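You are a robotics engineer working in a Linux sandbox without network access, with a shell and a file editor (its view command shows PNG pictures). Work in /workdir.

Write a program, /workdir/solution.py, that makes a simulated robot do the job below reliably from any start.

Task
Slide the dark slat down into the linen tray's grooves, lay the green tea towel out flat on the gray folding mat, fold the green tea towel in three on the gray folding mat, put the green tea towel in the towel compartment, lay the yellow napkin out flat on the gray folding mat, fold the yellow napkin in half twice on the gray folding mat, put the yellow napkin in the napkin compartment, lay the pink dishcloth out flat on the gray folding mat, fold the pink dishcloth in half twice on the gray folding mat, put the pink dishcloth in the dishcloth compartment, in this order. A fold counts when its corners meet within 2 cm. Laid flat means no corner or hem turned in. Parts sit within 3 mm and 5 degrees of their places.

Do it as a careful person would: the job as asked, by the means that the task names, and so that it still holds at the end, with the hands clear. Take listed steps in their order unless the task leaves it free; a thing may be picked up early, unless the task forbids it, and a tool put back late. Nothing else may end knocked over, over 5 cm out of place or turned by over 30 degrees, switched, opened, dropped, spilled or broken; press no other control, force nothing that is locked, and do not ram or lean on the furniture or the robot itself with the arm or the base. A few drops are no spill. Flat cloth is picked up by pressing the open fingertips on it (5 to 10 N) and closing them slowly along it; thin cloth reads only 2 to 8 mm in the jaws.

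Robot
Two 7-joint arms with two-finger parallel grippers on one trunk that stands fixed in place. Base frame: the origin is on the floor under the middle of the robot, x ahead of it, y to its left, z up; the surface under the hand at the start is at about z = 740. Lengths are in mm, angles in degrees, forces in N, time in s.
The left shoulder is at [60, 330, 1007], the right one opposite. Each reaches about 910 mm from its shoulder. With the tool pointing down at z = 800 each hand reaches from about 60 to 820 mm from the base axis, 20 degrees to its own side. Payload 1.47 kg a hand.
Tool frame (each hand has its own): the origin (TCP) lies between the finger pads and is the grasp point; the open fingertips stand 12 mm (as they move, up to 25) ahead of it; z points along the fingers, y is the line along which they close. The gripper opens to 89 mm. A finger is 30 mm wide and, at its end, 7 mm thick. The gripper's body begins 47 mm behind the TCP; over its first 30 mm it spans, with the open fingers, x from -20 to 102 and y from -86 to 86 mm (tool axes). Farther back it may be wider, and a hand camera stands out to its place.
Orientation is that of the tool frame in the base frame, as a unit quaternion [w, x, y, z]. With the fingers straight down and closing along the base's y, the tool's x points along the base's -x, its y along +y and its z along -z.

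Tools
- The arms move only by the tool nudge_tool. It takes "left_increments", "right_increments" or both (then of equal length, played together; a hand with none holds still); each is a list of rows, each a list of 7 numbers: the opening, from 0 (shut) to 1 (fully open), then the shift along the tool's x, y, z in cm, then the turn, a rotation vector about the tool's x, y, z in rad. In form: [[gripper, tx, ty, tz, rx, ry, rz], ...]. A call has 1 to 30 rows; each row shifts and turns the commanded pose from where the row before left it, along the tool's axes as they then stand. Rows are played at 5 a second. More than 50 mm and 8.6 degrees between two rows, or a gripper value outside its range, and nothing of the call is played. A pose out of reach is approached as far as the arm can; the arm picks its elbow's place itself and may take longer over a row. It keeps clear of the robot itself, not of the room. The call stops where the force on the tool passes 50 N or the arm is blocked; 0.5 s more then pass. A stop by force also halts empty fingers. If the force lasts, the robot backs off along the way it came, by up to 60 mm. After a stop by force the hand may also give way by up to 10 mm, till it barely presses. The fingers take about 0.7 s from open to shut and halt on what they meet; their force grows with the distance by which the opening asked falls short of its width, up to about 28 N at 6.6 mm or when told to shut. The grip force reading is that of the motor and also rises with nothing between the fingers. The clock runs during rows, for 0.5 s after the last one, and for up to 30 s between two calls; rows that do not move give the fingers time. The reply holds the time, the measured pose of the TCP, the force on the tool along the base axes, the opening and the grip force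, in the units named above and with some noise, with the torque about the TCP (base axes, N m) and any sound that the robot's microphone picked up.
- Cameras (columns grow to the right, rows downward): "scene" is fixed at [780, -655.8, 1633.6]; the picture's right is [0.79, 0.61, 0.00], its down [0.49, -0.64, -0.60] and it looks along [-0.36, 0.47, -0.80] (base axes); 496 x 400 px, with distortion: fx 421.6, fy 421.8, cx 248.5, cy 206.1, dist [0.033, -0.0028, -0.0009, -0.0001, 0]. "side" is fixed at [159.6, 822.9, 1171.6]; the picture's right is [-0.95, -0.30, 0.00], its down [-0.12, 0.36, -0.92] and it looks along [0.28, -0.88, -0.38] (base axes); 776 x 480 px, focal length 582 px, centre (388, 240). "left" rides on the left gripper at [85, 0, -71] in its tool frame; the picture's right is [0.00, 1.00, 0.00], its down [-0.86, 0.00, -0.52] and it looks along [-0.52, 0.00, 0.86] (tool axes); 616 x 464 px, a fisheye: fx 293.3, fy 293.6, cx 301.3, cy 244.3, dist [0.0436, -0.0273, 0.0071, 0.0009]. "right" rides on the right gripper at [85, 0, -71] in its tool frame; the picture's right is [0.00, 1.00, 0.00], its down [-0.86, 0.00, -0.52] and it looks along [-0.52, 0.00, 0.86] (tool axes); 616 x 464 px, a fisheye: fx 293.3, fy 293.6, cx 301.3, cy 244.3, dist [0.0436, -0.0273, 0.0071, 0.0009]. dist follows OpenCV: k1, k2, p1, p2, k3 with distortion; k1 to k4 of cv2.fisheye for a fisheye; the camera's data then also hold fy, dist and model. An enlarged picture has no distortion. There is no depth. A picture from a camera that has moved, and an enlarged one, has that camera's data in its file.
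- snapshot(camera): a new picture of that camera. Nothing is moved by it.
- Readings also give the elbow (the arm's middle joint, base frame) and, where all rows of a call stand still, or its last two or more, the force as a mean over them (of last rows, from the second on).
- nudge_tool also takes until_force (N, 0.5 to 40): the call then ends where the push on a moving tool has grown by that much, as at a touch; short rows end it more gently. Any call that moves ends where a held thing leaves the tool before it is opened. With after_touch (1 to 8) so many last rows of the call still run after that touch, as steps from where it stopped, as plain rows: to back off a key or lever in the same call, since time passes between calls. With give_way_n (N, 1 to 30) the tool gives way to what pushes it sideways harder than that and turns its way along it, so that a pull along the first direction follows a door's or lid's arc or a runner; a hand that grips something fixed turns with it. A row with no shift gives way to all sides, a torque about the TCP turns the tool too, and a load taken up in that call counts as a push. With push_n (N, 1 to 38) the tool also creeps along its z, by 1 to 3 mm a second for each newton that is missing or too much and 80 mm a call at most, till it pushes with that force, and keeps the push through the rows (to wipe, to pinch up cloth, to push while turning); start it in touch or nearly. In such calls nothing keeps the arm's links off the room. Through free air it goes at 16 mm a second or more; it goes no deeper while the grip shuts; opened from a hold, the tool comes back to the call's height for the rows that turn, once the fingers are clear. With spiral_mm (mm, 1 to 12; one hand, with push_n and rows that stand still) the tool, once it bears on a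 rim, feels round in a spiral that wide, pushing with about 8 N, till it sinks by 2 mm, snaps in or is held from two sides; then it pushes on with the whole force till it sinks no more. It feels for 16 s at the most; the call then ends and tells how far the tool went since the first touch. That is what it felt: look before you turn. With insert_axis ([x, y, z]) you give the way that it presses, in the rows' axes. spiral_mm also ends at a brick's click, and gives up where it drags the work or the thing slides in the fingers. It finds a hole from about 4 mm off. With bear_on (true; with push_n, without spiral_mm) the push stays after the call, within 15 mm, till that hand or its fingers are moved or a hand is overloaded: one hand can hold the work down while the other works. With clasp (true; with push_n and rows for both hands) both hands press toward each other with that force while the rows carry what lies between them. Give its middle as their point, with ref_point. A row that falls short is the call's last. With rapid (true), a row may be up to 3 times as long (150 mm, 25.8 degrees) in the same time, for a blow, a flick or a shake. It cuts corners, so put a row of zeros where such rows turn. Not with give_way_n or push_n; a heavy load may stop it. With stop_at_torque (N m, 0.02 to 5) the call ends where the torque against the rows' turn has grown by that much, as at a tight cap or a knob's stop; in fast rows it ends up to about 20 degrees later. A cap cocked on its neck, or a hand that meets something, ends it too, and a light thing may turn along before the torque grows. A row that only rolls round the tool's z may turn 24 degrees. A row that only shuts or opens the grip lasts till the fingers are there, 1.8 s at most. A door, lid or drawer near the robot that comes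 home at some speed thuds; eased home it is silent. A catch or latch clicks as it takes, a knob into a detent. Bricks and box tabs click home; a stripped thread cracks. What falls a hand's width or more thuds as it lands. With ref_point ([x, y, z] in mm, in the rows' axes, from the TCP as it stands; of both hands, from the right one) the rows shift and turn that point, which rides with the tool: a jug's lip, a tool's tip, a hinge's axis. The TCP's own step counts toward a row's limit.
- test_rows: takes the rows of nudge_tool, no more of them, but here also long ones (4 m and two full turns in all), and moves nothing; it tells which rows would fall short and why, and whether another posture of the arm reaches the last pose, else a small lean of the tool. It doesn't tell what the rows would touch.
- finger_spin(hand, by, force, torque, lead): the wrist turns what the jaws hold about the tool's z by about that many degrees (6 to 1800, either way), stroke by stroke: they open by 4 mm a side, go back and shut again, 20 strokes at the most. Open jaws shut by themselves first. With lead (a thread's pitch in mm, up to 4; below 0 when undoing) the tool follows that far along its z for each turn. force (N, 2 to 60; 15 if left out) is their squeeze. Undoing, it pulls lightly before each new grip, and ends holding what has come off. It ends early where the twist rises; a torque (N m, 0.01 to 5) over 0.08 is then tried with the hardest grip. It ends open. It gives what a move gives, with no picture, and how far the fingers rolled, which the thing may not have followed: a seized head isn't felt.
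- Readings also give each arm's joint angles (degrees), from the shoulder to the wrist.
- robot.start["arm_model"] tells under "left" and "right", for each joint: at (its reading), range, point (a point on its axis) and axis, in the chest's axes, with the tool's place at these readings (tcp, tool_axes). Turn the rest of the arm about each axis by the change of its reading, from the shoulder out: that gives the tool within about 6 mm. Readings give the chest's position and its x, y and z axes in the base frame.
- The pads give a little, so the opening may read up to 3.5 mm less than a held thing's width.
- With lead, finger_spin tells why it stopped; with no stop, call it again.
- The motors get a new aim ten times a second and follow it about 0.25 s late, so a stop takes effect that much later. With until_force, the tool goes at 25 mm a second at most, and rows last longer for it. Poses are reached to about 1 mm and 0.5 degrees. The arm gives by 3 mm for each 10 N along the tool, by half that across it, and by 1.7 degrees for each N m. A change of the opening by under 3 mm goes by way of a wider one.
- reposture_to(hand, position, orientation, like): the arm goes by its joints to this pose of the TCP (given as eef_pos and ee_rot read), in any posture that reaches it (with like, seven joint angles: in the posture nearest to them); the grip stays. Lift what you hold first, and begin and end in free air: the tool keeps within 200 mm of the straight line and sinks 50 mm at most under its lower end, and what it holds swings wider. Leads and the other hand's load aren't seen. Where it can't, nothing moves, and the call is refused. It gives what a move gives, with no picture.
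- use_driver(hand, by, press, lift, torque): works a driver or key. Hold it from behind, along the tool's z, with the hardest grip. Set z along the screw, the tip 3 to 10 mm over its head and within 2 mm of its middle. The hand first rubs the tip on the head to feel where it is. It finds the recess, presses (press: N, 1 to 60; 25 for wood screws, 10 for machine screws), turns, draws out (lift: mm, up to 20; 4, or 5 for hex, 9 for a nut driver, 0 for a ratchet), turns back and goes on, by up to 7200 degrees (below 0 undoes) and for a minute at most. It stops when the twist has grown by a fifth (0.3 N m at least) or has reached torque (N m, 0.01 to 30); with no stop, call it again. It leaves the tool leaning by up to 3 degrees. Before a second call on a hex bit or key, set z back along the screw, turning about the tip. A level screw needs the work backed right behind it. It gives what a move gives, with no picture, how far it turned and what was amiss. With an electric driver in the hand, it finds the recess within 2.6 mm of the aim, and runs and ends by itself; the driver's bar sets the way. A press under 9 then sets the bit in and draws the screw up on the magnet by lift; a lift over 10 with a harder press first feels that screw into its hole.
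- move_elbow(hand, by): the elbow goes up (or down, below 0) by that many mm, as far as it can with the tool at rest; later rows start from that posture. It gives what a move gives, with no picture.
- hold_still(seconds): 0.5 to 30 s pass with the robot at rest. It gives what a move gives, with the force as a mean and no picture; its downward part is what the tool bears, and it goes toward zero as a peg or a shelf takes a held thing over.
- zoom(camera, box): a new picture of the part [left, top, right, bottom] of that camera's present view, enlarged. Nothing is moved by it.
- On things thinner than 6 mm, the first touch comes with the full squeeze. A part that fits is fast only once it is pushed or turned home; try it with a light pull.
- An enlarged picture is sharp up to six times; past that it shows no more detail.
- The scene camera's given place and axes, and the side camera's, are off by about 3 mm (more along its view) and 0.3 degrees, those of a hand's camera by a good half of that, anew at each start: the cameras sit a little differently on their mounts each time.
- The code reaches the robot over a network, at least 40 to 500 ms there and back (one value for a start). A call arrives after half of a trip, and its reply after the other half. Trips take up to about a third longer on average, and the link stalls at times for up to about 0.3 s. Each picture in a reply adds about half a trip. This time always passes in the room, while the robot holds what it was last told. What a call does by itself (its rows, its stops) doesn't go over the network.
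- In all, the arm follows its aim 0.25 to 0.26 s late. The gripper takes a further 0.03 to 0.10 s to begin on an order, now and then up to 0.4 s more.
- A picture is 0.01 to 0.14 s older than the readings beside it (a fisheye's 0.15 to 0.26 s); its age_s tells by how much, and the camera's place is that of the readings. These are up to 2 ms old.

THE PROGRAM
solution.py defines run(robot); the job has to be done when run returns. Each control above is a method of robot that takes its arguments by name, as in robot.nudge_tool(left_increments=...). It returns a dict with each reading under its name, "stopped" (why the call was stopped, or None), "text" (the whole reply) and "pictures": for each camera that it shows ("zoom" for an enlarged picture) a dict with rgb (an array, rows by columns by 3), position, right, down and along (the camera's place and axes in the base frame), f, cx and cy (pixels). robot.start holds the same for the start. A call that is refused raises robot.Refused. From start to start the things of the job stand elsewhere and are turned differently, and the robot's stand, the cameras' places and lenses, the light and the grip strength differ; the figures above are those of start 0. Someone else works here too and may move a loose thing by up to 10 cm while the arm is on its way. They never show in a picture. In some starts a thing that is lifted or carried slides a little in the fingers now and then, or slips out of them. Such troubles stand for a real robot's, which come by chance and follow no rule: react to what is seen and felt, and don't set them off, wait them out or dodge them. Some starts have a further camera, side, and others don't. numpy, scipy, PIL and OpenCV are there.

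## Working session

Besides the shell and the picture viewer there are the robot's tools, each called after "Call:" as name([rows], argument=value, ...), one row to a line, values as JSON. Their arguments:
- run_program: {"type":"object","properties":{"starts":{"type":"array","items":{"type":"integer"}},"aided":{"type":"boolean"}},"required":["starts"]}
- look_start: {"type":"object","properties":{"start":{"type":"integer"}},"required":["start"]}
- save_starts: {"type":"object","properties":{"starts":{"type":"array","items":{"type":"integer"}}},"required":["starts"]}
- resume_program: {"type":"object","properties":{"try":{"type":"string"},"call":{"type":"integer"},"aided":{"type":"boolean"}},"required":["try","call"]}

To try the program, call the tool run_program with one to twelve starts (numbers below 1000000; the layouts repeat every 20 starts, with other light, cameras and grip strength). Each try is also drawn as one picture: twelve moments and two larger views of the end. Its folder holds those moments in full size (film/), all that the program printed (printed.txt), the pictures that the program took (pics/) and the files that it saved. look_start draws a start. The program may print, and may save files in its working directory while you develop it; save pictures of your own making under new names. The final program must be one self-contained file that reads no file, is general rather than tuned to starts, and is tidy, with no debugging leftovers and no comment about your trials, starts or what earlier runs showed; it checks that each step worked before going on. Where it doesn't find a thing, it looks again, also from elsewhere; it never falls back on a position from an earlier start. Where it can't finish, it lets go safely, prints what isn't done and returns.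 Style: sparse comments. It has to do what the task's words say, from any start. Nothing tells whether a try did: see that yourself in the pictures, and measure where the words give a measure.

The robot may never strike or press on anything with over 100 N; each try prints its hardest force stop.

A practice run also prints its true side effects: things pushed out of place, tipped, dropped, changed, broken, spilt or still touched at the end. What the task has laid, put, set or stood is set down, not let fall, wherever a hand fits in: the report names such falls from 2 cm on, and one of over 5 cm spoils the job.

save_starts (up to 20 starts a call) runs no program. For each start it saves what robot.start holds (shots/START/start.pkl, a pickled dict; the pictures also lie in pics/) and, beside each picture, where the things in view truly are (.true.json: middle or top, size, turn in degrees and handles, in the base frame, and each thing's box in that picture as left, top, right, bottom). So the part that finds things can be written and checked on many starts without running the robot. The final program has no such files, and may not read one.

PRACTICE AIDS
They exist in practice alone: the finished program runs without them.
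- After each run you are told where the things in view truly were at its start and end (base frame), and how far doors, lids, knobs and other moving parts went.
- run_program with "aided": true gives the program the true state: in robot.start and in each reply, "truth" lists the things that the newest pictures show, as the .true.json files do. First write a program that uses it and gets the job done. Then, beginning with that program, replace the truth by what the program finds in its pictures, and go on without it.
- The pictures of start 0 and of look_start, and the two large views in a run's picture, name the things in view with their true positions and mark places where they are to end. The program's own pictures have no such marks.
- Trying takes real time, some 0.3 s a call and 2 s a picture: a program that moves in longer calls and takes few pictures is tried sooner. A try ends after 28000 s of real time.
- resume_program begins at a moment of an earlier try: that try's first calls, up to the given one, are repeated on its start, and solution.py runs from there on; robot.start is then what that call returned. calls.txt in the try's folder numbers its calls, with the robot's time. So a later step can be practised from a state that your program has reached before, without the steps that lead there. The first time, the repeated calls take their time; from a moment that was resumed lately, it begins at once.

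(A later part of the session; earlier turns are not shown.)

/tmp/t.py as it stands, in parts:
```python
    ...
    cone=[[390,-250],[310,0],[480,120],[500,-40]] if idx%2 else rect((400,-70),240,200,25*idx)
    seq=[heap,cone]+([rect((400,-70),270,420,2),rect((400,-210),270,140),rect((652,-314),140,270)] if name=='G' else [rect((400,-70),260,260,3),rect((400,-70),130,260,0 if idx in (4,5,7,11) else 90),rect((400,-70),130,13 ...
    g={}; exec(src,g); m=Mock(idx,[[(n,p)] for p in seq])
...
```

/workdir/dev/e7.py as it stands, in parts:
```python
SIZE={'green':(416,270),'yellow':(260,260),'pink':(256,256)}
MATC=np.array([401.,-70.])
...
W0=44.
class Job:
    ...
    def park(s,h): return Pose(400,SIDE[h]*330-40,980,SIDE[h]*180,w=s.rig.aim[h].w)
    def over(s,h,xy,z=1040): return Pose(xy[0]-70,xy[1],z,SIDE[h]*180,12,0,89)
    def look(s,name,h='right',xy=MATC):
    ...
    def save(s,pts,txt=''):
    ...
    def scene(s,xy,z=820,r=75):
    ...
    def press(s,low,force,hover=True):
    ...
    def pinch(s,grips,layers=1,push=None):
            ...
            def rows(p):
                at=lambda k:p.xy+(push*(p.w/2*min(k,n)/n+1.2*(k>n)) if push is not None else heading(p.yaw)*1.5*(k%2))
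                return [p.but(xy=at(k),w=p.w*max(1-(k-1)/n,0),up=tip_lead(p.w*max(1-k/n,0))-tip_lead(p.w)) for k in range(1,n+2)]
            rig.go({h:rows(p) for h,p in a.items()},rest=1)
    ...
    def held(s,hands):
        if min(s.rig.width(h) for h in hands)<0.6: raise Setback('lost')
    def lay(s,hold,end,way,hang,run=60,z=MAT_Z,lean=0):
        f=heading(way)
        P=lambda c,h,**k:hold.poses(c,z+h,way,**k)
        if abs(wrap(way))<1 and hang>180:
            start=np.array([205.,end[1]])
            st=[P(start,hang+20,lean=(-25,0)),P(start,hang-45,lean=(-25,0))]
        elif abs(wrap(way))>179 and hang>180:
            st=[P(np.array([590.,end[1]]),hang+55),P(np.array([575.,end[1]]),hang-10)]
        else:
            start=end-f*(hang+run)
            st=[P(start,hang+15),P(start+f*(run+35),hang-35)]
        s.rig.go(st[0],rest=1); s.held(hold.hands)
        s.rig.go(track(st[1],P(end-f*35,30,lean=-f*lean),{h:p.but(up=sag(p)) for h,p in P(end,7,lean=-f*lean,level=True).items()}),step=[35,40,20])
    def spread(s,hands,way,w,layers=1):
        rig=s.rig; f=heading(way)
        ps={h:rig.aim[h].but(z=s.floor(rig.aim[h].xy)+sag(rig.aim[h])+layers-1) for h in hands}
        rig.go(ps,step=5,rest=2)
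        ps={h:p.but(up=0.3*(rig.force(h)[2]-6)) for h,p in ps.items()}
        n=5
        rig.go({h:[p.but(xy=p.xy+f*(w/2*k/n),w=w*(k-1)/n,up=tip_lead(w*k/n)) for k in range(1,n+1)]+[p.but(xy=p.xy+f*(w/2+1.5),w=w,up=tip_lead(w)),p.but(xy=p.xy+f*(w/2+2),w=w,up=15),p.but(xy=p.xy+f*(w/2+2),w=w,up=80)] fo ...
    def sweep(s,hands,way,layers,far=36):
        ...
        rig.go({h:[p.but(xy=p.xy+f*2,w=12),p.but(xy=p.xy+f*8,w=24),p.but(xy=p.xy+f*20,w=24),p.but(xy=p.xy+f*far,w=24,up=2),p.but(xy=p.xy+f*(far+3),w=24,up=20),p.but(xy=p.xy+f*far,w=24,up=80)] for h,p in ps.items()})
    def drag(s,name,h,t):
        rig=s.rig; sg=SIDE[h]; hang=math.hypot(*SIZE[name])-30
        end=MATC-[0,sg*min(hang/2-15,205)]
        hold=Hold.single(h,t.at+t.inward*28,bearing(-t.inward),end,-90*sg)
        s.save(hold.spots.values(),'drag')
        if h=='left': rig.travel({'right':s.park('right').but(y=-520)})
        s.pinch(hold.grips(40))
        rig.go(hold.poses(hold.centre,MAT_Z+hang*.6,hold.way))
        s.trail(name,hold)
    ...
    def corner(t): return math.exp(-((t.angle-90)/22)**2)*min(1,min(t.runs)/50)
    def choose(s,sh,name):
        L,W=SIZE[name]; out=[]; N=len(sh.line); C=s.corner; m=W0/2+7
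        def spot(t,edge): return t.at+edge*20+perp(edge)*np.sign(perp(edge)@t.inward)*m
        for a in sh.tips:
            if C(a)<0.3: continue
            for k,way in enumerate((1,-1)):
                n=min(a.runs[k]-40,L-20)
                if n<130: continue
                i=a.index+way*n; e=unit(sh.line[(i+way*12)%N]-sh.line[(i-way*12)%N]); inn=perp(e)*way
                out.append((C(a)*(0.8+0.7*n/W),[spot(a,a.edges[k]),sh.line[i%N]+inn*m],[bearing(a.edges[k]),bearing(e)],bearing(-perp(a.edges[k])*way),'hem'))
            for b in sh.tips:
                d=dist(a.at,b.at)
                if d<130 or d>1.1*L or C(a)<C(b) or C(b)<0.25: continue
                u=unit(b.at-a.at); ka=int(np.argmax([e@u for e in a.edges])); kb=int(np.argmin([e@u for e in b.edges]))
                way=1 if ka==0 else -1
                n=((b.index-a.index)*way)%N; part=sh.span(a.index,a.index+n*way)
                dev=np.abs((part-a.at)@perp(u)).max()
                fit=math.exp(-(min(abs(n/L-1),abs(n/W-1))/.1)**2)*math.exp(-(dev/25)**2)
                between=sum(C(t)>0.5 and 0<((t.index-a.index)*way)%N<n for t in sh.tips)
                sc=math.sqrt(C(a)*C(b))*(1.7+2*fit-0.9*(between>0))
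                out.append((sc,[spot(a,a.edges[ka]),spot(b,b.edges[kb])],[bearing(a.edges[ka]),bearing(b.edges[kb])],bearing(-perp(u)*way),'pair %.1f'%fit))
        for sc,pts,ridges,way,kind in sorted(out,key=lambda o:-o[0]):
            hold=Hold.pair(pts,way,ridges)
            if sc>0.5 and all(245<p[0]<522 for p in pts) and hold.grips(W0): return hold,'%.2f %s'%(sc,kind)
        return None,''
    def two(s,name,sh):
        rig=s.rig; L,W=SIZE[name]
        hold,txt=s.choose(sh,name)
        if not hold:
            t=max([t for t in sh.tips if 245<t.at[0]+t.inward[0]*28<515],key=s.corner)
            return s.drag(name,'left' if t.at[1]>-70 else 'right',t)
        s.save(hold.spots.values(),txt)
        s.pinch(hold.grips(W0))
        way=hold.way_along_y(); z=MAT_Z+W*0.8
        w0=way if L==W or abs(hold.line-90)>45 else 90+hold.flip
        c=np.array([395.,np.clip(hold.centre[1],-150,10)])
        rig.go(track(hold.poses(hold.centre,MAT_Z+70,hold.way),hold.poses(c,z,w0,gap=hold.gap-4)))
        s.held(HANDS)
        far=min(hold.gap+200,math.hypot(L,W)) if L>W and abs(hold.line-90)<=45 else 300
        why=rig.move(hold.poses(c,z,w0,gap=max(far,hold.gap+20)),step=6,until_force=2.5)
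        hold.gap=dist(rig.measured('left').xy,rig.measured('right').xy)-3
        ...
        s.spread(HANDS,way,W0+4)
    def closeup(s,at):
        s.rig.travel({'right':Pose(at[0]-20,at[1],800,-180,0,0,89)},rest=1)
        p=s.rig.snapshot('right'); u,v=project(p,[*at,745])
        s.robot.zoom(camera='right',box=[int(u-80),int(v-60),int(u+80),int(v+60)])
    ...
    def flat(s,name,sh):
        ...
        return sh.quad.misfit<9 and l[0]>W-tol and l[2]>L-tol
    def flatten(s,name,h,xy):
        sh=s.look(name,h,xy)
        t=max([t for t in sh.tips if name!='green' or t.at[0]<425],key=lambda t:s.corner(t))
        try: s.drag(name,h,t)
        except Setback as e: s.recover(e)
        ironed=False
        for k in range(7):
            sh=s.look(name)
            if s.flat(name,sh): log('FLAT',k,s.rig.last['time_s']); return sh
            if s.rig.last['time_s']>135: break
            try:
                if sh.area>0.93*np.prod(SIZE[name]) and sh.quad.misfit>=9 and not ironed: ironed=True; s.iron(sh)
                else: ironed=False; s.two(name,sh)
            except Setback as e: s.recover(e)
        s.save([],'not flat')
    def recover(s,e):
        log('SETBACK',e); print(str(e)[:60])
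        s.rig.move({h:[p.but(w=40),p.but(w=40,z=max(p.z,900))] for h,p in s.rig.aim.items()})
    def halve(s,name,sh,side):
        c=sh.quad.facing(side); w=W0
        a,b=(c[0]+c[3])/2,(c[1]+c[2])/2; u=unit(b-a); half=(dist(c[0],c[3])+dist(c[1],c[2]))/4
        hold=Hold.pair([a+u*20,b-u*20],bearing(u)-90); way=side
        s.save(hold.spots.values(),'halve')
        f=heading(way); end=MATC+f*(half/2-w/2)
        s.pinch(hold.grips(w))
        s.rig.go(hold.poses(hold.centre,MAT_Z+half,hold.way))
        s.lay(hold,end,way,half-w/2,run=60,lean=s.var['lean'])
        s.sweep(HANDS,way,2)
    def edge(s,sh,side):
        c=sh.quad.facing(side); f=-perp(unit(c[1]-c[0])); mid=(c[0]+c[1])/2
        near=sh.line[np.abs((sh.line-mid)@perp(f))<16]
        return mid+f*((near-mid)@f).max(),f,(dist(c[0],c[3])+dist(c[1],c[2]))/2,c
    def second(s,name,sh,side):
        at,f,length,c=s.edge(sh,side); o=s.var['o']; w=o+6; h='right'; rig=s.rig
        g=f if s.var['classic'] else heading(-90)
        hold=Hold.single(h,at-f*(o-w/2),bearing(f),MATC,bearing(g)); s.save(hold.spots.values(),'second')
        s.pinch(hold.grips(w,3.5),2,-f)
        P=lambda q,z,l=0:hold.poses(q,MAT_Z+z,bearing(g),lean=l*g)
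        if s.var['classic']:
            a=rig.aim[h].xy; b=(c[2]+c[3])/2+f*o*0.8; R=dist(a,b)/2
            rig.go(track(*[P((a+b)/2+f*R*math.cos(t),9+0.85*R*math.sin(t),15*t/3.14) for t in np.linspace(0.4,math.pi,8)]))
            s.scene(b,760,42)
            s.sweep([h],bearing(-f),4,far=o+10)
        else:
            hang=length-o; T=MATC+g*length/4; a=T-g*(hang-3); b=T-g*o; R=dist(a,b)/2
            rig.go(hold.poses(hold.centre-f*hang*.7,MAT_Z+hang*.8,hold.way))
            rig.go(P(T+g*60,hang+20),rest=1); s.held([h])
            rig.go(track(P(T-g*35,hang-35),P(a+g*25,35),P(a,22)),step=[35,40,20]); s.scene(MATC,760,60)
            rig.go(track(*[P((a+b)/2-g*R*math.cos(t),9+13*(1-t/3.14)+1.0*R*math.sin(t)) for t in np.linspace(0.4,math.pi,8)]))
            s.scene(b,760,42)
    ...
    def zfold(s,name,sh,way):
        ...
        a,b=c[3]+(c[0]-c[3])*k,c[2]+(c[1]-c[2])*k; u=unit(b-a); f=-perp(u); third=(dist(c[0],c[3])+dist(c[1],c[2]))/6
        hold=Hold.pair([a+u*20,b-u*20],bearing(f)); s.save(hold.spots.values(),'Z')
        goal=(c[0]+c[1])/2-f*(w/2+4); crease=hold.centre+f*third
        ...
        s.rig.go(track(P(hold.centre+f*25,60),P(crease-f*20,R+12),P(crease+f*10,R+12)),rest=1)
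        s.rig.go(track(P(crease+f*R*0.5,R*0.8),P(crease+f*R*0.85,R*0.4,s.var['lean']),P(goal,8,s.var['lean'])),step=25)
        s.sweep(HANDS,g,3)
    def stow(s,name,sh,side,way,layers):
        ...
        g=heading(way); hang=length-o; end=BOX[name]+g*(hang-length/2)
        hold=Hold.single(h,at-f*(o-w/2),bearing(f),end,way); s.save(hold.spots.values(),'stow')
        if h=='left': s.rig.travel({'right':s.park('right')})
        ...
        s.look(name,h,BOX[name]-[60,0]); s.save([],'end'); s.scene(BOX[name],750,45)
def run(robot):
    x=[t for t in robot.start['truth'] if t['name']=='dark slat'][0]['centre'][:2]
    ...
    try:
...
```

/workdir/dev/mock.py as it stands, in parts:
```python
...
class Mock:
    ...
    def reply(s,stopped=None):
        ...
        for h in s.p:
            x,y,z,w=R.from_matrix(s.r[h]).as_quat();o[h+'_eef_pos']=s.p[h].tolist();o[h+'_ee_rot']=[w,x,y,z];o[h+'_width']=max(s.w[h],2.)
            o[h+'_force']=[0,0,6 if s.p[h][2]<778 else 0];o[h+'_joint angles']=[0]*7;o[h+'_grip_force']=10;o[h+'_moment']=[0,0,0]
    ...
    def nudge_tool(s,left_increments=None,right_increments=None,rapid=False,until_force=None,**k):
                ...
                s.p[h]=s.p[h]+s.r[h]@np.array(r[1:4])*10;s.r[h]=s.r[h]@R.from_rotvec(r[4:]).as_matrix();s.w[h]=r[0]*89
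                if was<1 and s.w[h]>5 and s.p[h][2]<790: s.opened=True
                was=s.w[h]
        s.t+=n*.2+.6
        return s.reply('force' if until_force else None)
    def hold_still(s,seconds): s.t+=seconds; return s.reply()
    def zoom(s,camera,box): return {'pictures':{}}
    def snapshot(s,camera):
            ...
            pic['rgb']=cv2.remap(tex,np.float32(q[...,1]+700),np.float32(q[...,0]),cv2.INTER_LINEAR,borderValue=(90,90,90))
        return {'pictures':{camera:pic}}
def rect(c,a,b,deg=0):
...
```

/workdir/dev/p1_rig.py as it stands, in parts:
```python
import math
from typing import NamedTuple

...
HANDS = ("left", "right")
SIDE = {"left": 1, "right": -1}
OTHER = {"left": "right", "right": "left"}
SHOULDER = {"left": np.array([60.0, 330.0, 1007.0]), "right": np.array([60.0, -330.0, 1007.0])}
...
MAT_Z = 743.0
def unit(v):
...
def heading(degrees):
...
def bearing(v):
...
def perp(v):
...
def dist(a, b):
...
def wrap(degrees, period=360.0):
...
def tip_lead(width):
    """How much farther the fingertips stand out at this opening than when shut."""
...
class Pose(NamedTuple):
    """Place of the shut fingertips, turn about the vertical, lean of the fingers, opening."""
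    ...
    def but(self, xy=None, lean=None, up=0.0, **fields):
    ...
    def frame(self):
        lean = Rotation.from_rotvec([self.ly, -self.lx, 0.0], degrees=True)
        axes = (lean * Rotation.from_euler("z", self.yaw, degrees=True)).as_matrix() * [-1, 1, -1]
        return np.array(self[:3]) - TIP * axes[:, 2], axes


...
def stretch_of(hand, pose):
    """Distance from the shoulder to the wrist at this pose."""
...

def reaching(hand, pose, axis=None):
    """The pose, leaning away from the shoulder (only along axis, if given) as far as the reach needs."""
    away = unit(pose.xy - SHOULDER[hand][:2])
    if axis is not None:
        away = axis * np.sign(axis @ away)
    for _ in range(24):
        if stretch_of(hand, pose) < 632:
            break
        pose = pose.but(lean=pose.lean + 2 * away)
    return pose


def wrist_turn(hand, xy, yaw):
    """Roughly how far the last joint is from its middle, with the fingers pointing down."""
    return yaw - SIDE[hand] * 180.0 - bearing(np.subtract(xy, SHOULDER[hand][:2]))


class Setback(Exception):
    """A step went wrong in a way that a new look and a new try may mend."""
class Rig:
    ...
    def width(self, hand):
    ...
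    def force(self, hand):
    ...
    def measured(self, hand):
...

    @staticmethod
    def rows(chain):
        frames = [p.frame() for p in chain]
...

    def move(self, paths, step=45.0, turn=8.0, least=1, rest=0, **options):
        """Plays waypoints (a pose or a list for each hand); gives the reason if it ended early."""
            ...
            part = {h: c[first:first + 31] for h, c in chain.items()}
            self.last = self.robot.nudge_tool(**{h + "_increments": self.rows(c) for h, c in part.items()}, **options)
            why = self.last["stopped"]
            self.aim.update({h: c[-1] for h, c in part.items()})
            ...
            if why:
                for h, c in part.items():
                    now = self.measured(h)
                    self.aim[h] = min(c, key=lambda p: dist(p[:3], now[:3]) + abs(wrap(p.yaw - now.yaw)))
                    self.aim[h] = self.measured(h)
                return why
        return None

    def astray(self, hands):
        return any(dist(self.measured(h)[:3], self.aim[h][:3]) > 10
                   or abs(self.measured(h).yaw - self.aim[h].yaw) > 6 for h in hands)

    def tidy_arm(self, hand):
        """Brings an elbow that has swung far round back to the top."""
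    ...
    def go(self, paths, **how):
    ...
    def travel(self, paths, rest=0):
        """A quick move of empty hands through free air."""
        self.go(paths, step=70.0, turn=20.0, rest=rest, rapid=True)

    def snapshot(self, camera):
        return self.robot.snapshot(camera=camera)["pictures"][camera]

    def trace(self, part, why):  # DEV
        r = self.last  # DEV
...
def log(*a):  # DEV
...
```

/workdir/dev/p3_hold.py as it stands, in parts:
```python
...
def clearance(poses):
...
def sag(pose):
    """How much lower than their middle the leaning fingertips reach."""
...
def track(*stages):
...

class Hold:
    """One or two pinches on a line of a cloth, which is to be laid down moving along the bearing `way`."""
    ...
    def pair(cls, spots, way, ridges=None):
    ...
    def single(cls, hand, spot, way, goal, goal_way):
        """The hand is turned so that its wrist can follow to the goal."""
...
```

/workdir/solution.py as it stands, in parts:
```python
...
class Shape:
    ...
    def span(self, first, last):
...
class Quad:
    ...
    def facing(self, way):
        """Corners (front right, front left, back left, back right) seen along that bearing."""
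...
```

```bash
cd /workdir; python3 - <<'E'
s=open('dev/p1_rig.py').read()
old=s[s.index('def reaching('):s.index('def wrist_turn(')]
new='''def reaching(hand, pose, axis=None):
    """The pose, leaning (only along axis, if given) so that the arm is neither overstretched nor doubled up."""
    away = unit(pose.xy - SHOULDER[hand][:2])
    if axis is not None:
        away = axis * np.sign(axis @ away)
    for _ in range(24):
        stretch = stretch_of(hand, pose)
        if stretch > 632:
            pose = pose.but(lean=pose.lean + 2 * away)
        elif stretch < 205 and pose.lean @ away > -15:
            pose = pose.but(lean=pose.lean - 2 * away)
        else:
            break
    return pose


'''
s=s.replace(old,new)
old=s[s.index('            if why:\n                for h, c in part'):s.index('    def astray(')]
new='''            if why:
                for h, c in part.items():
                    self.aim[h] = self.on_path(h, c) if "row's line" in why else self.measured(h)
                return why
        return None

    def on_path(self, hand, chain):
        steps = np.linspace(np.array(chain[:-1], float), np.array(chain[1:], float), 30).reshape(-1, 7)
        return Pose(*steps[np.argmin(np.linalg.norm(steps[:, :3] - self.measured(hand)[:3], axis=1))])

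'''
s=s.replace(old,new)
s=s.replace('''        self.go(paths, step=70.0, turn=20.0, rest=rest, rapid=True)
''','''        self.go(paths, step=70.0, turn=20.0, rest=rest, rapid=True)
        for h in paths if rest else ():
            aim, seen = np.array(self.aim[h]), np.array(self.measured(h))
            if dist(aim[:3], seen[:3]) > 2.5 or dist(aim[3:6], seen[3:6]) > 0.7:
                self.aim[h] = Pose(*(aim + 0.8 * (seen - aim)))
''')
s=s.replace('''dist(self.measured(h)[:3], self.aim[h][:3]) > 10''','''dist(self.measured(h)[:3], self.aim[h][:3]) > 14''')
open('dev/p1_rig.py','w').write(s)

s=open('dev/p3_hold.py').read()
s=s[:s.index('class Hold:')]+'''def crossed(places):
    """Whether the nearer hand is so far on the other's side that the arms would meet."""
    return len(places) == 2 and any(
        SIDE[h] * p[1] < -190 and p[0] < places[OTHER[h]][0] + 40 and SIDE[h] * (p[1] - places[OTHER[h]][1]) < 130
        for h, p in places.items())


class Hold:
    """One or two pinches on a line of a cloth; `way` is the bearing from the cloth's body toward that line."""

    def __init__(self, spots, way, ridges=None):
        self.spots, self.hands = spots, list(spots)
        self.centre = np.mean(list(spots.values()), axis=0)
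        self.gap, self.line, self.base = 0.0, way + 90, {}
        if len(spots) == 2:
            self.gap = dist(*spots.values())
            self.line = 90 + wrap(bearing(spots["left"] - spots["right"]) - 90)
        self.flip = math.copysign(90, wrap(way - self.line))
        self.way = self.line + self.flip
        self.twist = {h: float(np.clip(wrap(ridges[h] - self.line, 180), -45, 45)) if ridges else 0.0 for h in spots}

    @classmethod
    def pairs(cls, spots, way, ridges=None):
        """Both ways to share two spots between the hands."""
        return [cls({h: spots[i] for h, i in zip(HANDS, order)}, way,
                    ridges and {h: ridges[i] for h, i in zip(HANDS, order)}) for order in ((0, 1), (1, 0))]

    def line_for(self, way):
        near = 90 if self.gap else self.line
        return near + wrap(way - self.flip - near)

    def places(self, centre, line, gap=None):
        half = heading(line) * (self.gap if gap is None else gap) / 2
        return {h: centre + SIDE[h] * half for h in self.hands}

    def suit(self, goals):
        """Turns the hands so that the wrists can follow to the goals (centre, way); gives the strain of that."""
        stages = [(self.spots, self.line)]
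        stages += [(self.places(centre, self.line_for(way)), self.line_for(way)) for centre, way in goals]
        if self.gap and any(abs(line - 90) > 110 or crossed(places) for places, line in stages):
            return math.inf
        turns = [[(max(abs(wrist_turn(h, places[h], line + base)) for places, line in stages), base)
                  for base in range(-720, 721, 180)] for h in self.hands]
        best = math.inf, None
        for choice in itertools.product(*(sorted(t)[:2] for t in turns)):
            self.base = {h: base for h, (_, base) in zip(self.hands, choice)}
            turn, poses = max(choice)[0], self.grips(44)
            if poses and turn < 160:
                strain = max(turn - 100, 0) ** 2 / 20 + turn / 20 + sum(np.linalg.norm(p.lean) for p in poses.values())
                best = min(best, (strain, self.base), key=lambda option: option[0])
        self.base = best[1]
        reach = max(dist(xy, SHOULDER[h][:2]) for places, _ in stages for h, xy in places.items())
        return best[0] + 0.3 * max(reach - 700, 0) + 0.1 * abs(stages[-1][1] - self.line)

    def apart(self, poses, level):
        """Leans the hands away from each other till they are clear; None if that is not enough."""
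        for tilt in range(0, 23, 2):
            out = {}
            for h, p in poses.items():
                ridge = heading(p.yaw - self.base[h])
                out[h] = reaching(h, p.but(lean=p.lean - SIDE[h] * ridge * tilt), ridge if level else None)
            if not self.gap or clearance(out) > 14:
                return out
        return None

    def grips(self, opening, lean=0.0):
        for share in (1.0, 0.6, 0.3, 0.0):
            poses = {h: Pose(*xy, MAT_Z, self.line + share * self.twist[h] + self.base[h],
                             *(-lean * heading(self.way)), opening) for h, xy in self.spots.items()}
            if share and any(abs(wrist_turn(h, p.xy, p.yaw)) > 140 for h, p in poses.items()):
                continue
            poses = self.apart(poses, True)
            if poses:
                return poses
        return None

    def poses(self, centre, z, way, gap=None, lean=(0.0, 0.0), level=False):
        line = self.line_for(way)
        places = self.places(centre, line, gap)
        poses = self.apart({h: Pose(*xy, z, line + self.base[h], *lean) for h, xy in places.items()}, level)
        if not poses:
            raise Setback("the hands would meet")
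        return poses
'''
open('dev/p3_hold.py','w').write(s)
s=open('dev/p1_rig.py').read()
s=s.replace("import math\n","import itertools\nimport math\n",1)
open('dev/p1_rig.py','w').write(s)

e=open('dev/e7.py').read()
def cut(a,b): return e[e.index(a):e.index(b)]
e=e.replace(cut("    def lay(s,hold","    def spread("),'''    def course(s,way,length,hold,front):
        """start and end of the held line for a lay along way; front = cloth ahead of the held line"""
        f=heading(way); hang=length-front; end=MATC+f*(length/2-front)
        if abs(wrap(way))<1: return np.array([205.,end[1]]),end
        if abs(wrap(way))>179: return np.array([585.,end[1]]),end
        end[0]=min(end[0],526-hold.gap/2)
        return end-f*(hang+45),end
    def lay(s,hold,start,end,way,hang,z=MAT_Z,lean=0,back=0,top=7):
        f=heading(way)
        P=lambda c,h,**k:hold.poses(c,z+h,way,**k)
        if start[0]<230: st=[P(start,hang+25,lean=(-25,0)),P(start,hang-45,lean=(-25,0))]
        elif start[0]>570: st=[P(start,hang+60),P(start+f*15,hang-10)]
        else: st=[P(start,hang+22),P(start+f*70,hang-30)]
        s.rig.go(st[0],rest=1); s.held(hold.hands)
        last={h:p.but(up=sag(p)) for h,p in P(end-f*back,top,lean=-f*lean,level=True).items()}
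        s.rig.go(track(st[1],P(end-f*(35 if not back else 0),30 if not back else 38,lean=-f*lean),last),step=[35,40,20 if not back else 12])
''')
e=e.replace("def spread(s,hands,way,w,layers=1):","def spread(s,hands,way,w,layers=1,on=0):")
e=e.replace("+[p.but(xy=p.xy+f*(w/2+1.5),w=w,up=tip_lead(w)),p.but(xy=p.xy+f*(w/2+2),w=w,up=15),p.but(xy=p.xy+f*(w/2+2),w=w,up=80)] for h,p in ps.items()})",
 "+[p.but(xy=p.xy+f*(w/2+1.5+on*k/3),w=w,up=tip_lead(w)) for k in range(4 if on else 1)]+[p.but(xy=p.xy+f*(w/2+2+on),w=w,up=15),p.but(xy=p.xy+f*(w/2+2+on),w=w,up=80)] for h,p in ps.items()})")
e=e.replace(cut("    def drag(s,name","    @staticmethod\n    def corner"),'''    def one(s,h,spot,way,goals):
        hold=Hold({h:spot},way); hold.suit(goals); return hold
    def drag(s,name,h,t):
        rig=s.rig; sg=SIDE[h]; hang=math.hypot(*SIZE[name])-30
        end=MATC-[0,sg*min(hang/2-15,205)]
        hold=s.one(h,t.at+t.inward*26,bearing(-t.inward),[(end,-90*sg)])
        s.save(hold.spots.values(),'drag')
        if h=='left': rig.travel({'right':s.park('right').but(y=-520)})
        s.pinch(s.off_tray(hold.grips(36)))
        rig.go(hold.poses(hold.centre,MAT_Z+hang*.6,hold.way))
        s.trail(name,hold)
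    def trail(s,name,hold):
        h=hold.hands[0]; sg=SIDE[h]; hang=math.hypot(*SIZE[name])-30
        end=MATC-[0,sg*min(hang/2-15,205)]
        s.lay(hold,end+[0,sg*(hang+(50 if hang<400 else 10))],end,-90*sg,hang); s.spread([h],-90*sg,44)
    def overlap(s,p):
        r=heading(p.yaw); c=p.xy-np.tan(np.radians(p.lean))*40
        return -1 if not -510<p.y<255 else max(c[0],p.x)+abs(r[0])*15+abs(r[1])*(p.w/2+12)-551
    def off_tray(s,poses): return {h:p.but(x=p.x-max(s.overlap(p),0)) for h,p in poses.items()}
''')
e=e.replace(cut("    def choose(s,sh,name):","    def closeup("),'''    def choose(s,sh,name):
        L,W=SIZE[name]; out=[]; N=len(sh.line); C=s.corner; v=s.var
        def spot(t,edge,m): return t.at+edge*20+perp(edge)*np.sign(perp(edge)@t.inward)*m
        for a in sh.tips:
            if C(a)<0.3: continue
            for k,way in enumerate((1,-1)):
                n=min(a.runs[k]-40,L-20)
                if n<130: continue
                i=a.index+way*n; e=unit(sh.line[(i+way*12)%N]-sh.line[(i-way*12)%N]); inn=perp(e)*way
                out.append((C(a)*(0.8+0.7*n/W),[spot(a,a.edges[k],25),sh.line[i%N]+inn*25],[bearing(a.edges[k]),bearing(e)],bearing(-perp(a.edges[k])*way),'hem',False))
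            for b in sh.tips:
                d=dist(a.at,b.at)
                if d<130 or d>1.1*L or C(a)<C(b) or C(b)<0.25: continue
                u=unit(b.at-a.at); ka=int(np.argmax([e@u for e in a.edges])); kb=int(np.argmin([e@u for e in b.edges]))
                way=1 if ka==0 else -1
                n=((b.index-a.index)*way)%N; part=sh.span(a.index,a.index+n*way)
                dev=np.abs((part-a.at)@perp(u)).max()
                fit=math.exp(-(min(abs(n/L-1),abs(n/W-1))/.1)**2)*math.exp(-(dev/25)**2)
                between=sum(C(t)>0.5 and 0<((t.index-a.index)*way)%N<n for t in sh.tips)
                sc=math.sqrt(C(a)*C(b))*(1.7+2*fit-0.9*(between>0)); fine=fit>0.5
                m=v['m'] if fine else 25
                if fine and s.led is not None and heading(s.led)@(-perp(u)*way)>-0.7: sc-=0.9
                out.append((sc,[spot(a,a.edges[ka],m),spot(b,b.edges[kb],m)],[bearing(a.edges[ka]),bearing(b.edges[kb])],bearing(-perp(u)*way),'pair %.1f'%fit,fine))
        best=(0.4,None)
        for sc,pts,ridges,way,kind,fine in sorted(out,key=lambda o:-o[0])[:6]:
            if sc<best[0] or min(p[0] for p in pts)<248: continue
            for hold in Hold.pairs(pts,way,ridges):
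                across=90+hold.flip
                for goal in ([across] if hold.gap>290 else [-90,90]+[across]*(L==W)):
                    goals=[(c,goal) for c in s.course(goal,W if goal==across else L,hold,40)]
                    if L>W and goal!=across: goals=[(c,across) for c in s.course(across,W,hold,40)]+goals
                    val=sc-(hold.suit(goals)+(15 if goal==0 else 30 if goal==180 else 0)*(L==W))/100
                    if val>best[0] and max(map(s.overlap,hold.grips(v['w'] if fine else 38).values()))<14:
                        best=(val,hold,dict(hold.base),goal,fine,'%.2f %s'%(sc,kind))
        if best[1]: best[1].base=best[2]
        return best
    def two(s,name,sh):
        rig=s.rig; L,W=SIZE[name]; v=s.var
        best=s.choose(sh,name)
        if not best[1]:
            t=max([t for t in sh.tips if 245<t.at[0]+t.inward[0]*28<515],key=s.corner); s.led=None
            return s.drag(name,'left' if t.at[1]>-70 else 'right',t)
        _,hold,_,way,fine,txt=best; s.led=None
        s.save(hold.spots.values(),txt+' w%d'%way+(' '+v['tag'] if fine else ''))
        w,m=(v['w'],v['m']) if fine else (38,25); push=fine and m<w/2
        s.pinch(s.off_tray(hold.grips(w,3 if push else 0)),1,-heading(hold.way) if push else None)
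        z=MAT_Z+W*0.8; across=90+hold.flip
        c=np.array([395.,np.clip(hold.centre[1],-120,10)])
        w0=way if L==W else across if abs(hold.line-90)<=60 else hold.way
        rig.go(track(hold.poses(hold.centre,MAT_Z+70,hold.way),hold.poses(c,z,w0,gap=hold.gap-4)))
        s.held(HANDS)
        far=math.hypot(L,W) if L>W and w0==across else 300
        why=rig.move(hold.poses(c,z,w0,gap=max(far,hold.gap+20)),step=6,until_force=2.5)
        hold.gap=dist(rig.aim['left'].xy,rig.aim['right'].xy)-3
        if not why and L>W and w0!=across:
            w0=across; rig.go(hold.poses(MATC,z+50,w0))
            why=rig.move(hold.poses(MATC,z+50,w0,gap=math.hypot(L,W)),step=6,until_force=2.5)
            hold.gap=dist(rig.aim['left'].xy,rig.aim['right'].xy)-3
        log('STRETCH',round(hold.gap),bool(why),rig.width('left'),rig.width('right'))
        s.held(HANDS)
        if L==W and hold.gap>280:
            h='left' if rig.aim['left'].x>rig.aim['right'].x-50 else 'right'; o=OTHER[h]
            rig.go(hold.poses(c,MAT_Z+330,w0,gap=200))
            rig.go({o:rig.aim[o].but(w=40,up=3)},rest=2); rig.travel({o:s.park(o).but(y=SIDE[o]*500,z=1050)})
            one=Hold({h:rig.aim[h].xy},-90*SIDE[h]); one.base[h]=rig.aim[h].yaw-one.line
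            return s.trail(name,one)
        if hold.gap>290: way=across
        length=W if way==across else L; front=m+w/2; back=v['back'] if fine and way!=0 else 0
        start,end=s.course(way,length,hold,front)
        if way==0: end[0]=min(end[0],551-w-4-12-2)
        s.lay(hold,start,end,way,length-front+3,lean=v['lean'] if fine else 0,back=back,top=v['top'] if fine else 7)
        f=heading(way); s.led=way
        if fine and v['top']>7:
            rig.go({h:[p.but(xy=p.xy+f*4,w=40),p.but(xy=p.xy+f*14,w=50),p.but(xy=p.xy+f*16,w=50,up=80)] for h,p in rig.aim.items()})
        else: s.spread(HANDS,way,w+4,on=back*1.3)
    def slide(s,sh,way,far):
        c=sh.quad.facing(way); u=unit(c[1]-c[0]); f=-perp(u)
        pts=[c[0]+u*28-f*20,c[1]-u*28-f*20]; best=(math.inf,)
        for hold in Hold.pairs(pts,bearing(f)):
            best=min(best,(hold.suit([(hold.centre+f*far,bearing(f))]),hold),key=lambda o:o[0])
        if best[0]==math.inf: raise Setback('no slide')
        hold=best[1]; s.save(pts,'slide')
        low={h:g.but(z=MAT_Z+sag(g)+1) for h,g in s.off_tray(hold.grips(14)).items()}
        a=s.press(low,6)
        s.rig.go({h:[p,p.but(xy=p.xy+f*far),p.but(xy=p.xy+f*far,up=12),p.but(xy=p.xy+f*far,up=80)] for h,p in a.items()},step=[9,16,15,45])
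''')
e=e.replace(cut("    def flatten(s,name","    def recover("),'''    def flatten(s,name,h,xy):
        t0=s.rig.last['time_s']; L,W=SIZE[name]; s.led=None
        sh=s.look(name,h,xy)
        t=max([t for t in sh.tips if name!='green' or t.at[0]<425],key=lambda t:s.corner(t))
        try: s.drag(name,h,t)
        except Setback as e: s.recover(e)
        slid=False; flats=0
        for k in range(10):
            sh=s.look(name); late=s.rig.last['time_s']-t0
            ok=s.flat(name,sh); flats+=ok
            if ok: log('FLAT',k,round(late))
            if ok and (late>85 or flats>1) or late>125 and sh.area>0.88*L*W and sh.quad.misfit<14: return sh
            if late>160: break
            try:
                if not ok and not slid and s.led in(-90,90) and sh.area>0.85*L*W:
                    slid=True; room=(sh.quad.centre[1]-MATC[1])*s.led/90
                    s.slide(sh,s.led+180,float(np.clip(room+70,55,90)) if L==W else 55)
                else: slid=False; s.two(name,sh)
            except Setback as e: s.recover(e)
        s.save([],'not flat')
''')
e=e.replace(cut("    def halve(s,name","    def edge("),'''    def both(s,pts,way,goals):
        return min(Hold.pairs(pts,way),key=lambda hold:hold.suit(goals))
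    def halve(s,name,sh,side):
        c=sh.quad.facing(side); w=W0
        a,b=(c[0]+c[3])/2,(c[1]+c[2])/2; u=unit(b-a); half=(dist(c[0],c[3])+dist(c[1],c[2]))/4
        way=side; f=heading(way); end=MATC+f*(half/2-w/2); start=end-f*(half-w/2+60)
        hold=s.both([a+u*20,b-u*20],bearing(u)-90,[(start,way),(end,way)])
        s.save(hold.spots.values(),'halve')
        s.pinch(s.off_tray(hold.grips(w)))
        s.rig.go(hold.poses(hold.centre,MAT_Z+half,hold.way))
        s.lay(hold,start,end,way,half-w/2,lean=s.var['flean'])
        s.sweep(HANDS,way,2)
''')
e=e.replace("hold=Hold.single(h,at-f*(o-w/2),bearing(f),MATC,bearing(g))","hold=s.one(h,at-f*(o-w/2),bearing(f),[(MATC,bearing(g))])")
e=e.replace("hold=Hold.single(h,at-f*(o-w/2),bearing(f),end,way)","hold=s.one(h,at-f*(o-w/2),bearing(f),[(end,way)])")
e=e.replace("hold=Hold.pair([a+u*20,b-u*20],bearing(f)); s.save(hold.spots.values(),'Z')","hold=s.both([a+u*20,b-u*20],bearing(f),[((c[0]+c[1])/2-f*26,bearing(f))]); s.save(hold.spots.values(),'Z')")
e=e.replace("        s.pinch(hold.grips(w))\n        R=third","        s.pinch(s.off_tray(hold.grips(w)))\n        R=third").replace("s.var['lean']),P(goal,8,s.var['lean'])","s.var['flean']),P(goal,8,s.var['flean'])")
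e=e.replace("up=tip_lead(p.w*max(1-k/n,0))-tip_lead(p.w)) for k","up=tip_lead(p.w*max(1-k/n,0))-tip_lead(p.w)+0.8*(k>n)) for k")
e=e[:e.index("def run(robot):")]+'''    def shot(s,cam,tag):
        r=s.robot.snapshot(camera=cam)
        log('TRUTH',tag,cam,[{k:v for k,v in t.items() if k!='box'} for t in r.get('truth',[]) if 'slat' in t['name'] or 'tray' in t['name']])
        return r
    def slat(s,dx,dy):
        rig=s.rig
        rig.travel({'right':reaching('right',s.over('right',(480,-440),1000)),'left':reaching('left',s.over('left',(620,80),1000))},rest=1)
        s.shot('left','survey'); r=s.shot('right','survey')
        for h in HANDS: rig.tidy_arm(h)
        for k in range(3):
            t=[t for t in r['truth'] if t['name']=='dark slat'][0]; yaw=-270+wrap(t['yaw'],180)
            g=Pose(*t['centre'][:2],764,yaw,*(-8*heading(yaw)),30); g=g.but(xy=g.xy+g.lean/8*3.4)
            rig.travel({'right':g.but(z=850),'left':Pose(600,330,900,90,0,-40,89)},rest=1)
            r=s.shot('right','hover'); u=[t for t in r['truth'] if t['name']=='dark slat'][0]
            if dist(u['centre'],t['centre'])<3: break
            print('moved')
        rig.go({'right':[g.but(up=40),g]},step=[45,15],rest=1); log('AT',rig.force('right'))
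        rig.go({'right':g.but(w=0)},rest=1); log('GRIP',rig.width('right'),rig.force('right'))
        s.shot('right','gripped'); g=g.but(w=0)
        goal=Pose(652+3.4+dx,39+dy,762,-180,8,0,0)
        why=rig.move({'right':[g.but(up=20),g.but(up=70),goal.but(x=goal.x-60,y=-60,up=72),goal.but(up=46)]},step=[10,30,40,30],rest=1)
        log('CARRIED',why,rig.width('right'),rig.measured('right'))
        s.shot('right','over')
        if why or rig.width('right')<3:
            print('slat lost',np.round(rig.measured('right')[:3]),rig.last['time_s'])
            at=rig.aim['right'].xy
            rig.travel({'right':reaching('right',s.over('right',at,930))},rest=1); s.shot('right','lost'); s.shot('scene','lost')
            rig.travel({'right':reaching('right',s.over('right',at,900).but(yaw=-270,lx=0))},rest=1); s.shot('right','lost')
            return
        s.robot.zoom(camera='right',box=[220,20,390,190]); s.scene((652,39),800,45)
        rig.travel({'left':Pose(640,200,850,90,0,-50,89)},rest=1); s.shot('left','side')
        for k in range(3):
            why=rig.move({'right':[goal.but(up=39),goal.but(up=28),goal.but(up=4),goal.but(up=-3)]},step=[5,2,5,2],until_force=3)
            m=rig.measured('right'); log('INSERT',k,round(m.z,1),rig.force('right'),rig.last['right_moment'],np.round(m[:4],1))
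            print('insert',k,dx,dy,round(m.z-762,1))
            if m.z<768: break
            s.shot('right','stuck'); s.shot('left','stuck')
            if k==0: goal=goal.but(x=goal.x-dx,y=goal.y-dy)
            else: goal=goal.but(x=goal.x+1.3*np.sign(rig.last['right_moment'][1]))
            rig.go({'right':[rig.aim['right'].but(z=762+42),goal.but(up=42)]})
        p=rig.aim['right']
        rig.go({'right':[p.but(w=30),p.but(w=30,up=2),p.but(w=30,up=90)]},rest=1); s.shot('right','done'); s.shot('left','done')
def run(robot):
    x=[t for t in robot.start['truth'] if t['name']=='dark slat'][0]['centre'][:2]
    idx=[[469,-489],[500,-452],[499,-445],[469,-459],[481,-468],[477,-496],[486,-482],[476,-466],[491,-445],[457,-454],[485,-435],[491,-431]].index(x)
    G,Y,K=('green','right',(380,-400)),('yellow','left',(400,300)),('pink','left',(520,340))
    V=dict(A=dict(w=32,m=20,back=0,lean=0,top=7),B=dict(w=34,m=10,back=0,lean=0,top=7),C=dict(w=38,m=31,back=25,lean=0,top=7),
           D=dict(w=36,m=22,back=0,lean=25,top=16),E=dict(w=34,m=19,back=0,lean=25,top=7))
    (name,h,xy),tag,flean,classic,o,so=[(G,'A',0,0,0,36),(Y,'A',0,0,36,36),(K,'B',0,0,36,44),(G,'B',20,0,0,44),(Y,'C',20,1,36,44),(K,'A',20,1,26,36),(G,'E',20,0,0,30),(Y,'B',20,1,24,30),(K,'D',20,0,28,30),(Y,'D',0,0,28,44),(Y,'E',20,0,36,36),(K,'C',0,1,34,40)][idx]
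    j=Job(robot,dict(V[tag],tag=tag,flean=flean,classic=classic,o=o,so=so))
    try: j.slat(*[(0,0),(0,0),(1.5,0),(-1.5,0),(3,0),(-3,0),(0,2),(0,-3),(0,0),(0,0),(1,1.5),(-1,-1.5)][idx])
    except Setback as e: j.recover(e)
    try:
        sh=j.flatten(name,h,xy)
        if not sh: return
        if name=='green':
            j.zfold(name,sh,-90)
            j.stow(name,j.look(name),0 if idx else 180,-90,3)
        else:
            j.halve(name,sh,0 if classic else -90)
            side=j.second(name,j.look(name),90 if classic else 180)
            j.stow(name,j.look(name),side,0,4)
    except Setback as e:
        j.recover(e); j.look(name); j.save([],'failed')
'''
open('dev/e8.py','w').write(e)
m=open('dev/mock.py').read()
m=m.replace("return {'pictures':{camera:pic}}","return {'pictures':{camera:pic},'truth':s.start['truth']}").replace("o[h+'_width']=max(s.w[h],2.)","o[h+'_width']=max(s.w[h],4.)")
m=m.replace("if was<1 and s.w[h]>5 and s.p[h][2]<790: s.opened=True","if was<1 and s.w[h]>5 and s.p[h][2]<800 and (s.t>30): s.opened=True")
m=m.replace("return s.reply('force' if until_force else None)","return s.reply(\"force row's line\" if until_force else None)")
open('dev/mock.py','w').write(m)
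E
sed -i 's/seq=\[heap,cone\]+(\[rect((400,-70),270,420,2),/seq=[heap,cone]+([rect((400,-70),250,420,2),rect((400,-70),270,420,2),rect((400,-70),270,420,2),/; s/else \[rect((400,-70),260,260,3),/else [rect((400,-70),260,235,3),rect((400,-70),260,260,3),rect((400,-70),260,260,3),/' /tmp/t.py; cp /tmp/t.py dev/t.py
cat dev/p[0-9]_*.py dev/e8.py > solution.py; time python3 dev/t.py 2>&1 | grep -v "^insert" | tail -40
```

```text
no slide
0 green 153 6
1 yellow 178 7
2 pink 181 7
3 green 153 6
4 yellow 171 7
  LIMIT 5 right 156 432 [ 410. -440. 1000. -180.   12.    0.   89.]
5 pink 171 7
no slide
6 green 158 6
7 yellow 170 7
the hands would meet
the hands would meet
the hands would meet
the hands would meet
the hands would meet
the hands would meet
the hands would meet
the hands would meet
the hands would meet
the hands would meet
8 pink 198 1
9 yellow 173 7
the hands would meet
the hands would meet
the hands would meet
the hands would meet
the hands would meet
the hands would meet
the hands would meet
the hands would meet
the hands would meet
the hands would meet
10 yellow 201 1
11 pink 171 7
real	0m38.108s
user	0m36.883s
sys	0m2.047s
```

```bash
cd /workdir; python3 - <<'E'
s=open('dev/p1_rig.py').read()
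s=s.replace('''        lean = Rotation.from_rotvec([self.ly, -self.lx, 0.0], degrees=True)
        axes = (lean * Rotation.from_euler("z", self.yaw, degrees=True)).as_matrix() * [-1, 1, -1]
''','''        c, s = heading(self.yaw)
        axes = cv2.Rodrigues(np.radians([self.ly, -self.lx, 0.0]))[0] @ [[-c, -s, 0], [-s, c, 0], [0, 0, -1]]
''')
open('dev/p1_rig.py','w').write(s)
s=open('dev/p3_hold.py').read()
s=s.replace("def suit(self, goals):","def suit(self, goals, level=True):").replace("max(choice)[0], self.grips(44)","max(choice)[0], self.grips(44, level=level)")
s=s.replace("def grips(self, opening, lean=0.0):","def grips(self, opening, lean=0.0, level=True):").replace("poses = self.apart(poses, True)","poses = self.apart(poses, level)")
open('dev/p3_hold.py','w').write(s)
e=open('dev/e8.py').read()
e=e.replace("hold.suit([(hold.centre+f*far,bearing(f))])","hold.suit([(hold.centre+f*far,bearing(f))],False)").replace("hold.grips(14)","hold.grips(8,level=False)")
e=e.replace("[across] if hold.gap>290 else [-90,90]+[across]*(L==W)):","[across] if hold.gap>290 else [90] if fine and v['lean'] else [-90,90]+[across]*(L==W)):")
e=e.replace("(G,'E',20,0,0,30)","(G,'C',20,0,0,30)")
e=e.replace("f=heading(way); hang=length-front; end=MATC+f*(length/2-front)","f=heading(way); hang=length-front; end=MATC+[0,25]+f*(length/2-front)")
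open('dev/e8.py','w').write(e)
E
cat dev/p[0-9]_*.py dev/e8.py > solution.py; time python3 dev/t.py 2>&1 | grep -v "^insert" | tail -40; grep -c . /tmp/mk/log.txt; sed -n '/LOOK 1/,/LOOK 4/p' /tmp/mk/log.txt | grep -v PRESS | sed 's/ err [^|]*//g' | cut -c1-150
```

```text
0 green 160 6
1 yellow 178 7
2 pink 181 7
3 green 153 6
4 yellow 170 7
  LIMIT 5 right 156 432 [ 410. -440. 1000. -180.   12.    0.   89.]
5 pink 171 7
6 green 166 6
7 yellow 170 7
8 pink 171 7
9 yellow 171 7
10 yellow 178 7
11 pink 171 7
136
LOOK 1 pink area 38360.0 True quad [266. 240. 164. 211.] misfit 3.2 [420. -43.] [([390.0, -253.0], 45, (260, 275)), ([501.0, -40.0], 145, (170, 250)),
  56.8 n5 l [338, -11, 834, 108, 0, 0, 38]| r [404, -216, 834, -252, 0, 0, 38]
  58.6 n6 l [338, -11, 743, 108, 0, 0, 38]| r [404, -216, 743, -252, 0, 0, 38]
  60.4 n6 l [338, -9, 743, 108, 0, 0, 0]| r [404, -214, 743, -252, 0, 0, 0]
PINCH [('left', 4.0), ('right', 4.0)]
  63.4 n12 l [289, -113, 948, 180, 0, 0, 0]| r [501, -113, 948, -180, 0, 0, 0]
  65.6 n8 l [245, -113, 948, 180, 0, 0, 0]| r [545, -113, 948, -180, 0, 0, 0]
STRETCH 230 True 4.0 4.0
  67.6 n7 l [286, 128, 980, 180, 0, 0, 0]| r [516, 128, 980, -180, 0, 0, 0]
  70.6 n12 l [286, -129, 750, 180, 0, 0, 0]| r [516, -129, 750, -180, 0, 0, 0]
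  72.0 n4 l [286, -129, 743, 180, 0, 0, 0]| r [516, -129, 743, -180, 0, 0, 0]
  74.4 n9 l [286, -152, 823, 180, 0, 0, 42]| r [516, -152, 823, -180, 0, 0, 42]
  76.6 n8 r [331, -70, 1040, -180, 12, 0, 89]| l [400, 290, 980, 180, 0, 0, 42]
LOOK 2 pink area 62551.0 True quad [237. 261. 237. 261.] misfit 1.7 [399. -71.] [([275.0, -196.0], 90, (270, 245)), ([536.0, -182.0], 90, (245, 270)),
  78.2 n5 l [292, 23, 834, 183, 0, 0, 8]| r [497, 34, 834, -177, 0, 0, 8]
  80.0 n6 l [292, 23, 743, 183, 0, 0, 8]| r [497, 34, 743, -177, 0, 0, 8]
  82.4 n9 l [288, 93, 823, 183, 0, 0, 8]| r [493, 104, 823, -177, 0, 0, 8]
  84.2 n6 r [331, -70, 1040, -180, 12, 0, 89]| l [400, 290, 980, 180, 0, 0, 8]
LOOK 3 pink area 62551.0 True quad [237. 261. 237. 261.] misfit 1.7 [399. -71.] [([275.0, -196.0], 90, (270, 245)), ([536.0, -182.0], 90, (245, 270)),
  85.8 n5 l [506, 23, 834, 183, 0, 0, 38]| r [284, 11, 834, -177, 0, 0, 38]
  87.6 n6 l [506, 23, 743, 183, 0, 0, 38]| r [284, 11, 743, -177, 0, 0, 38]
  89.4 n6 l [504, 23, 743, 183, 0, 0, 0]| r [283, 11, 743, -177, 0, 0, 0]
PINCH [('left', 4.0), ('right', 4.0)]
  91.2 n6 l [504, 10, 948, 180, 0, 0, 0]| r [286, 10, 948, -180, 0, 0, 0]
  93.2 n7 l [545, 10, 948, 180, 0, 0, 0]| r [245, 10, 948, -180, 0, 0, 0]
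STRETCH 238 True 4.0 4.0
  95.2 n7 l [520, -218, 974, 180, 8, -9, 0]| r [282, -218, 974, -180, 0, 0, 0]
  98.4 n13 l [520, 8, 750, 180, 0, 0, 0]| r [282, 8, 750, -180, 0, 0, 0]
  99.8 n4 l [520, 8, 743, 180, 0, 0, 0]| r [282, 8, 743, -180, 0, 0, 0]
  102.8 n12 l [520, 64, 823, 180, 0, 0, 42]| r [282, 64, 823, -180, 0, 0, 42]
  104.6 n6 r [331, -70, 1040, -180, 12, 0, 89]| l [400, 290, 980, 180, 0, 0, 42]
LOOK 4 pink area 69365.0 True quad [262. 262. 262. 262.] misfit 1.6 [400. -71.] [([275.0, -208.0], 90, (270, 270)), ([537.0, -195.0], 90, (270, 270)),
real	0m27.750s
user	0m28.032s
sys	0m1.532s
```

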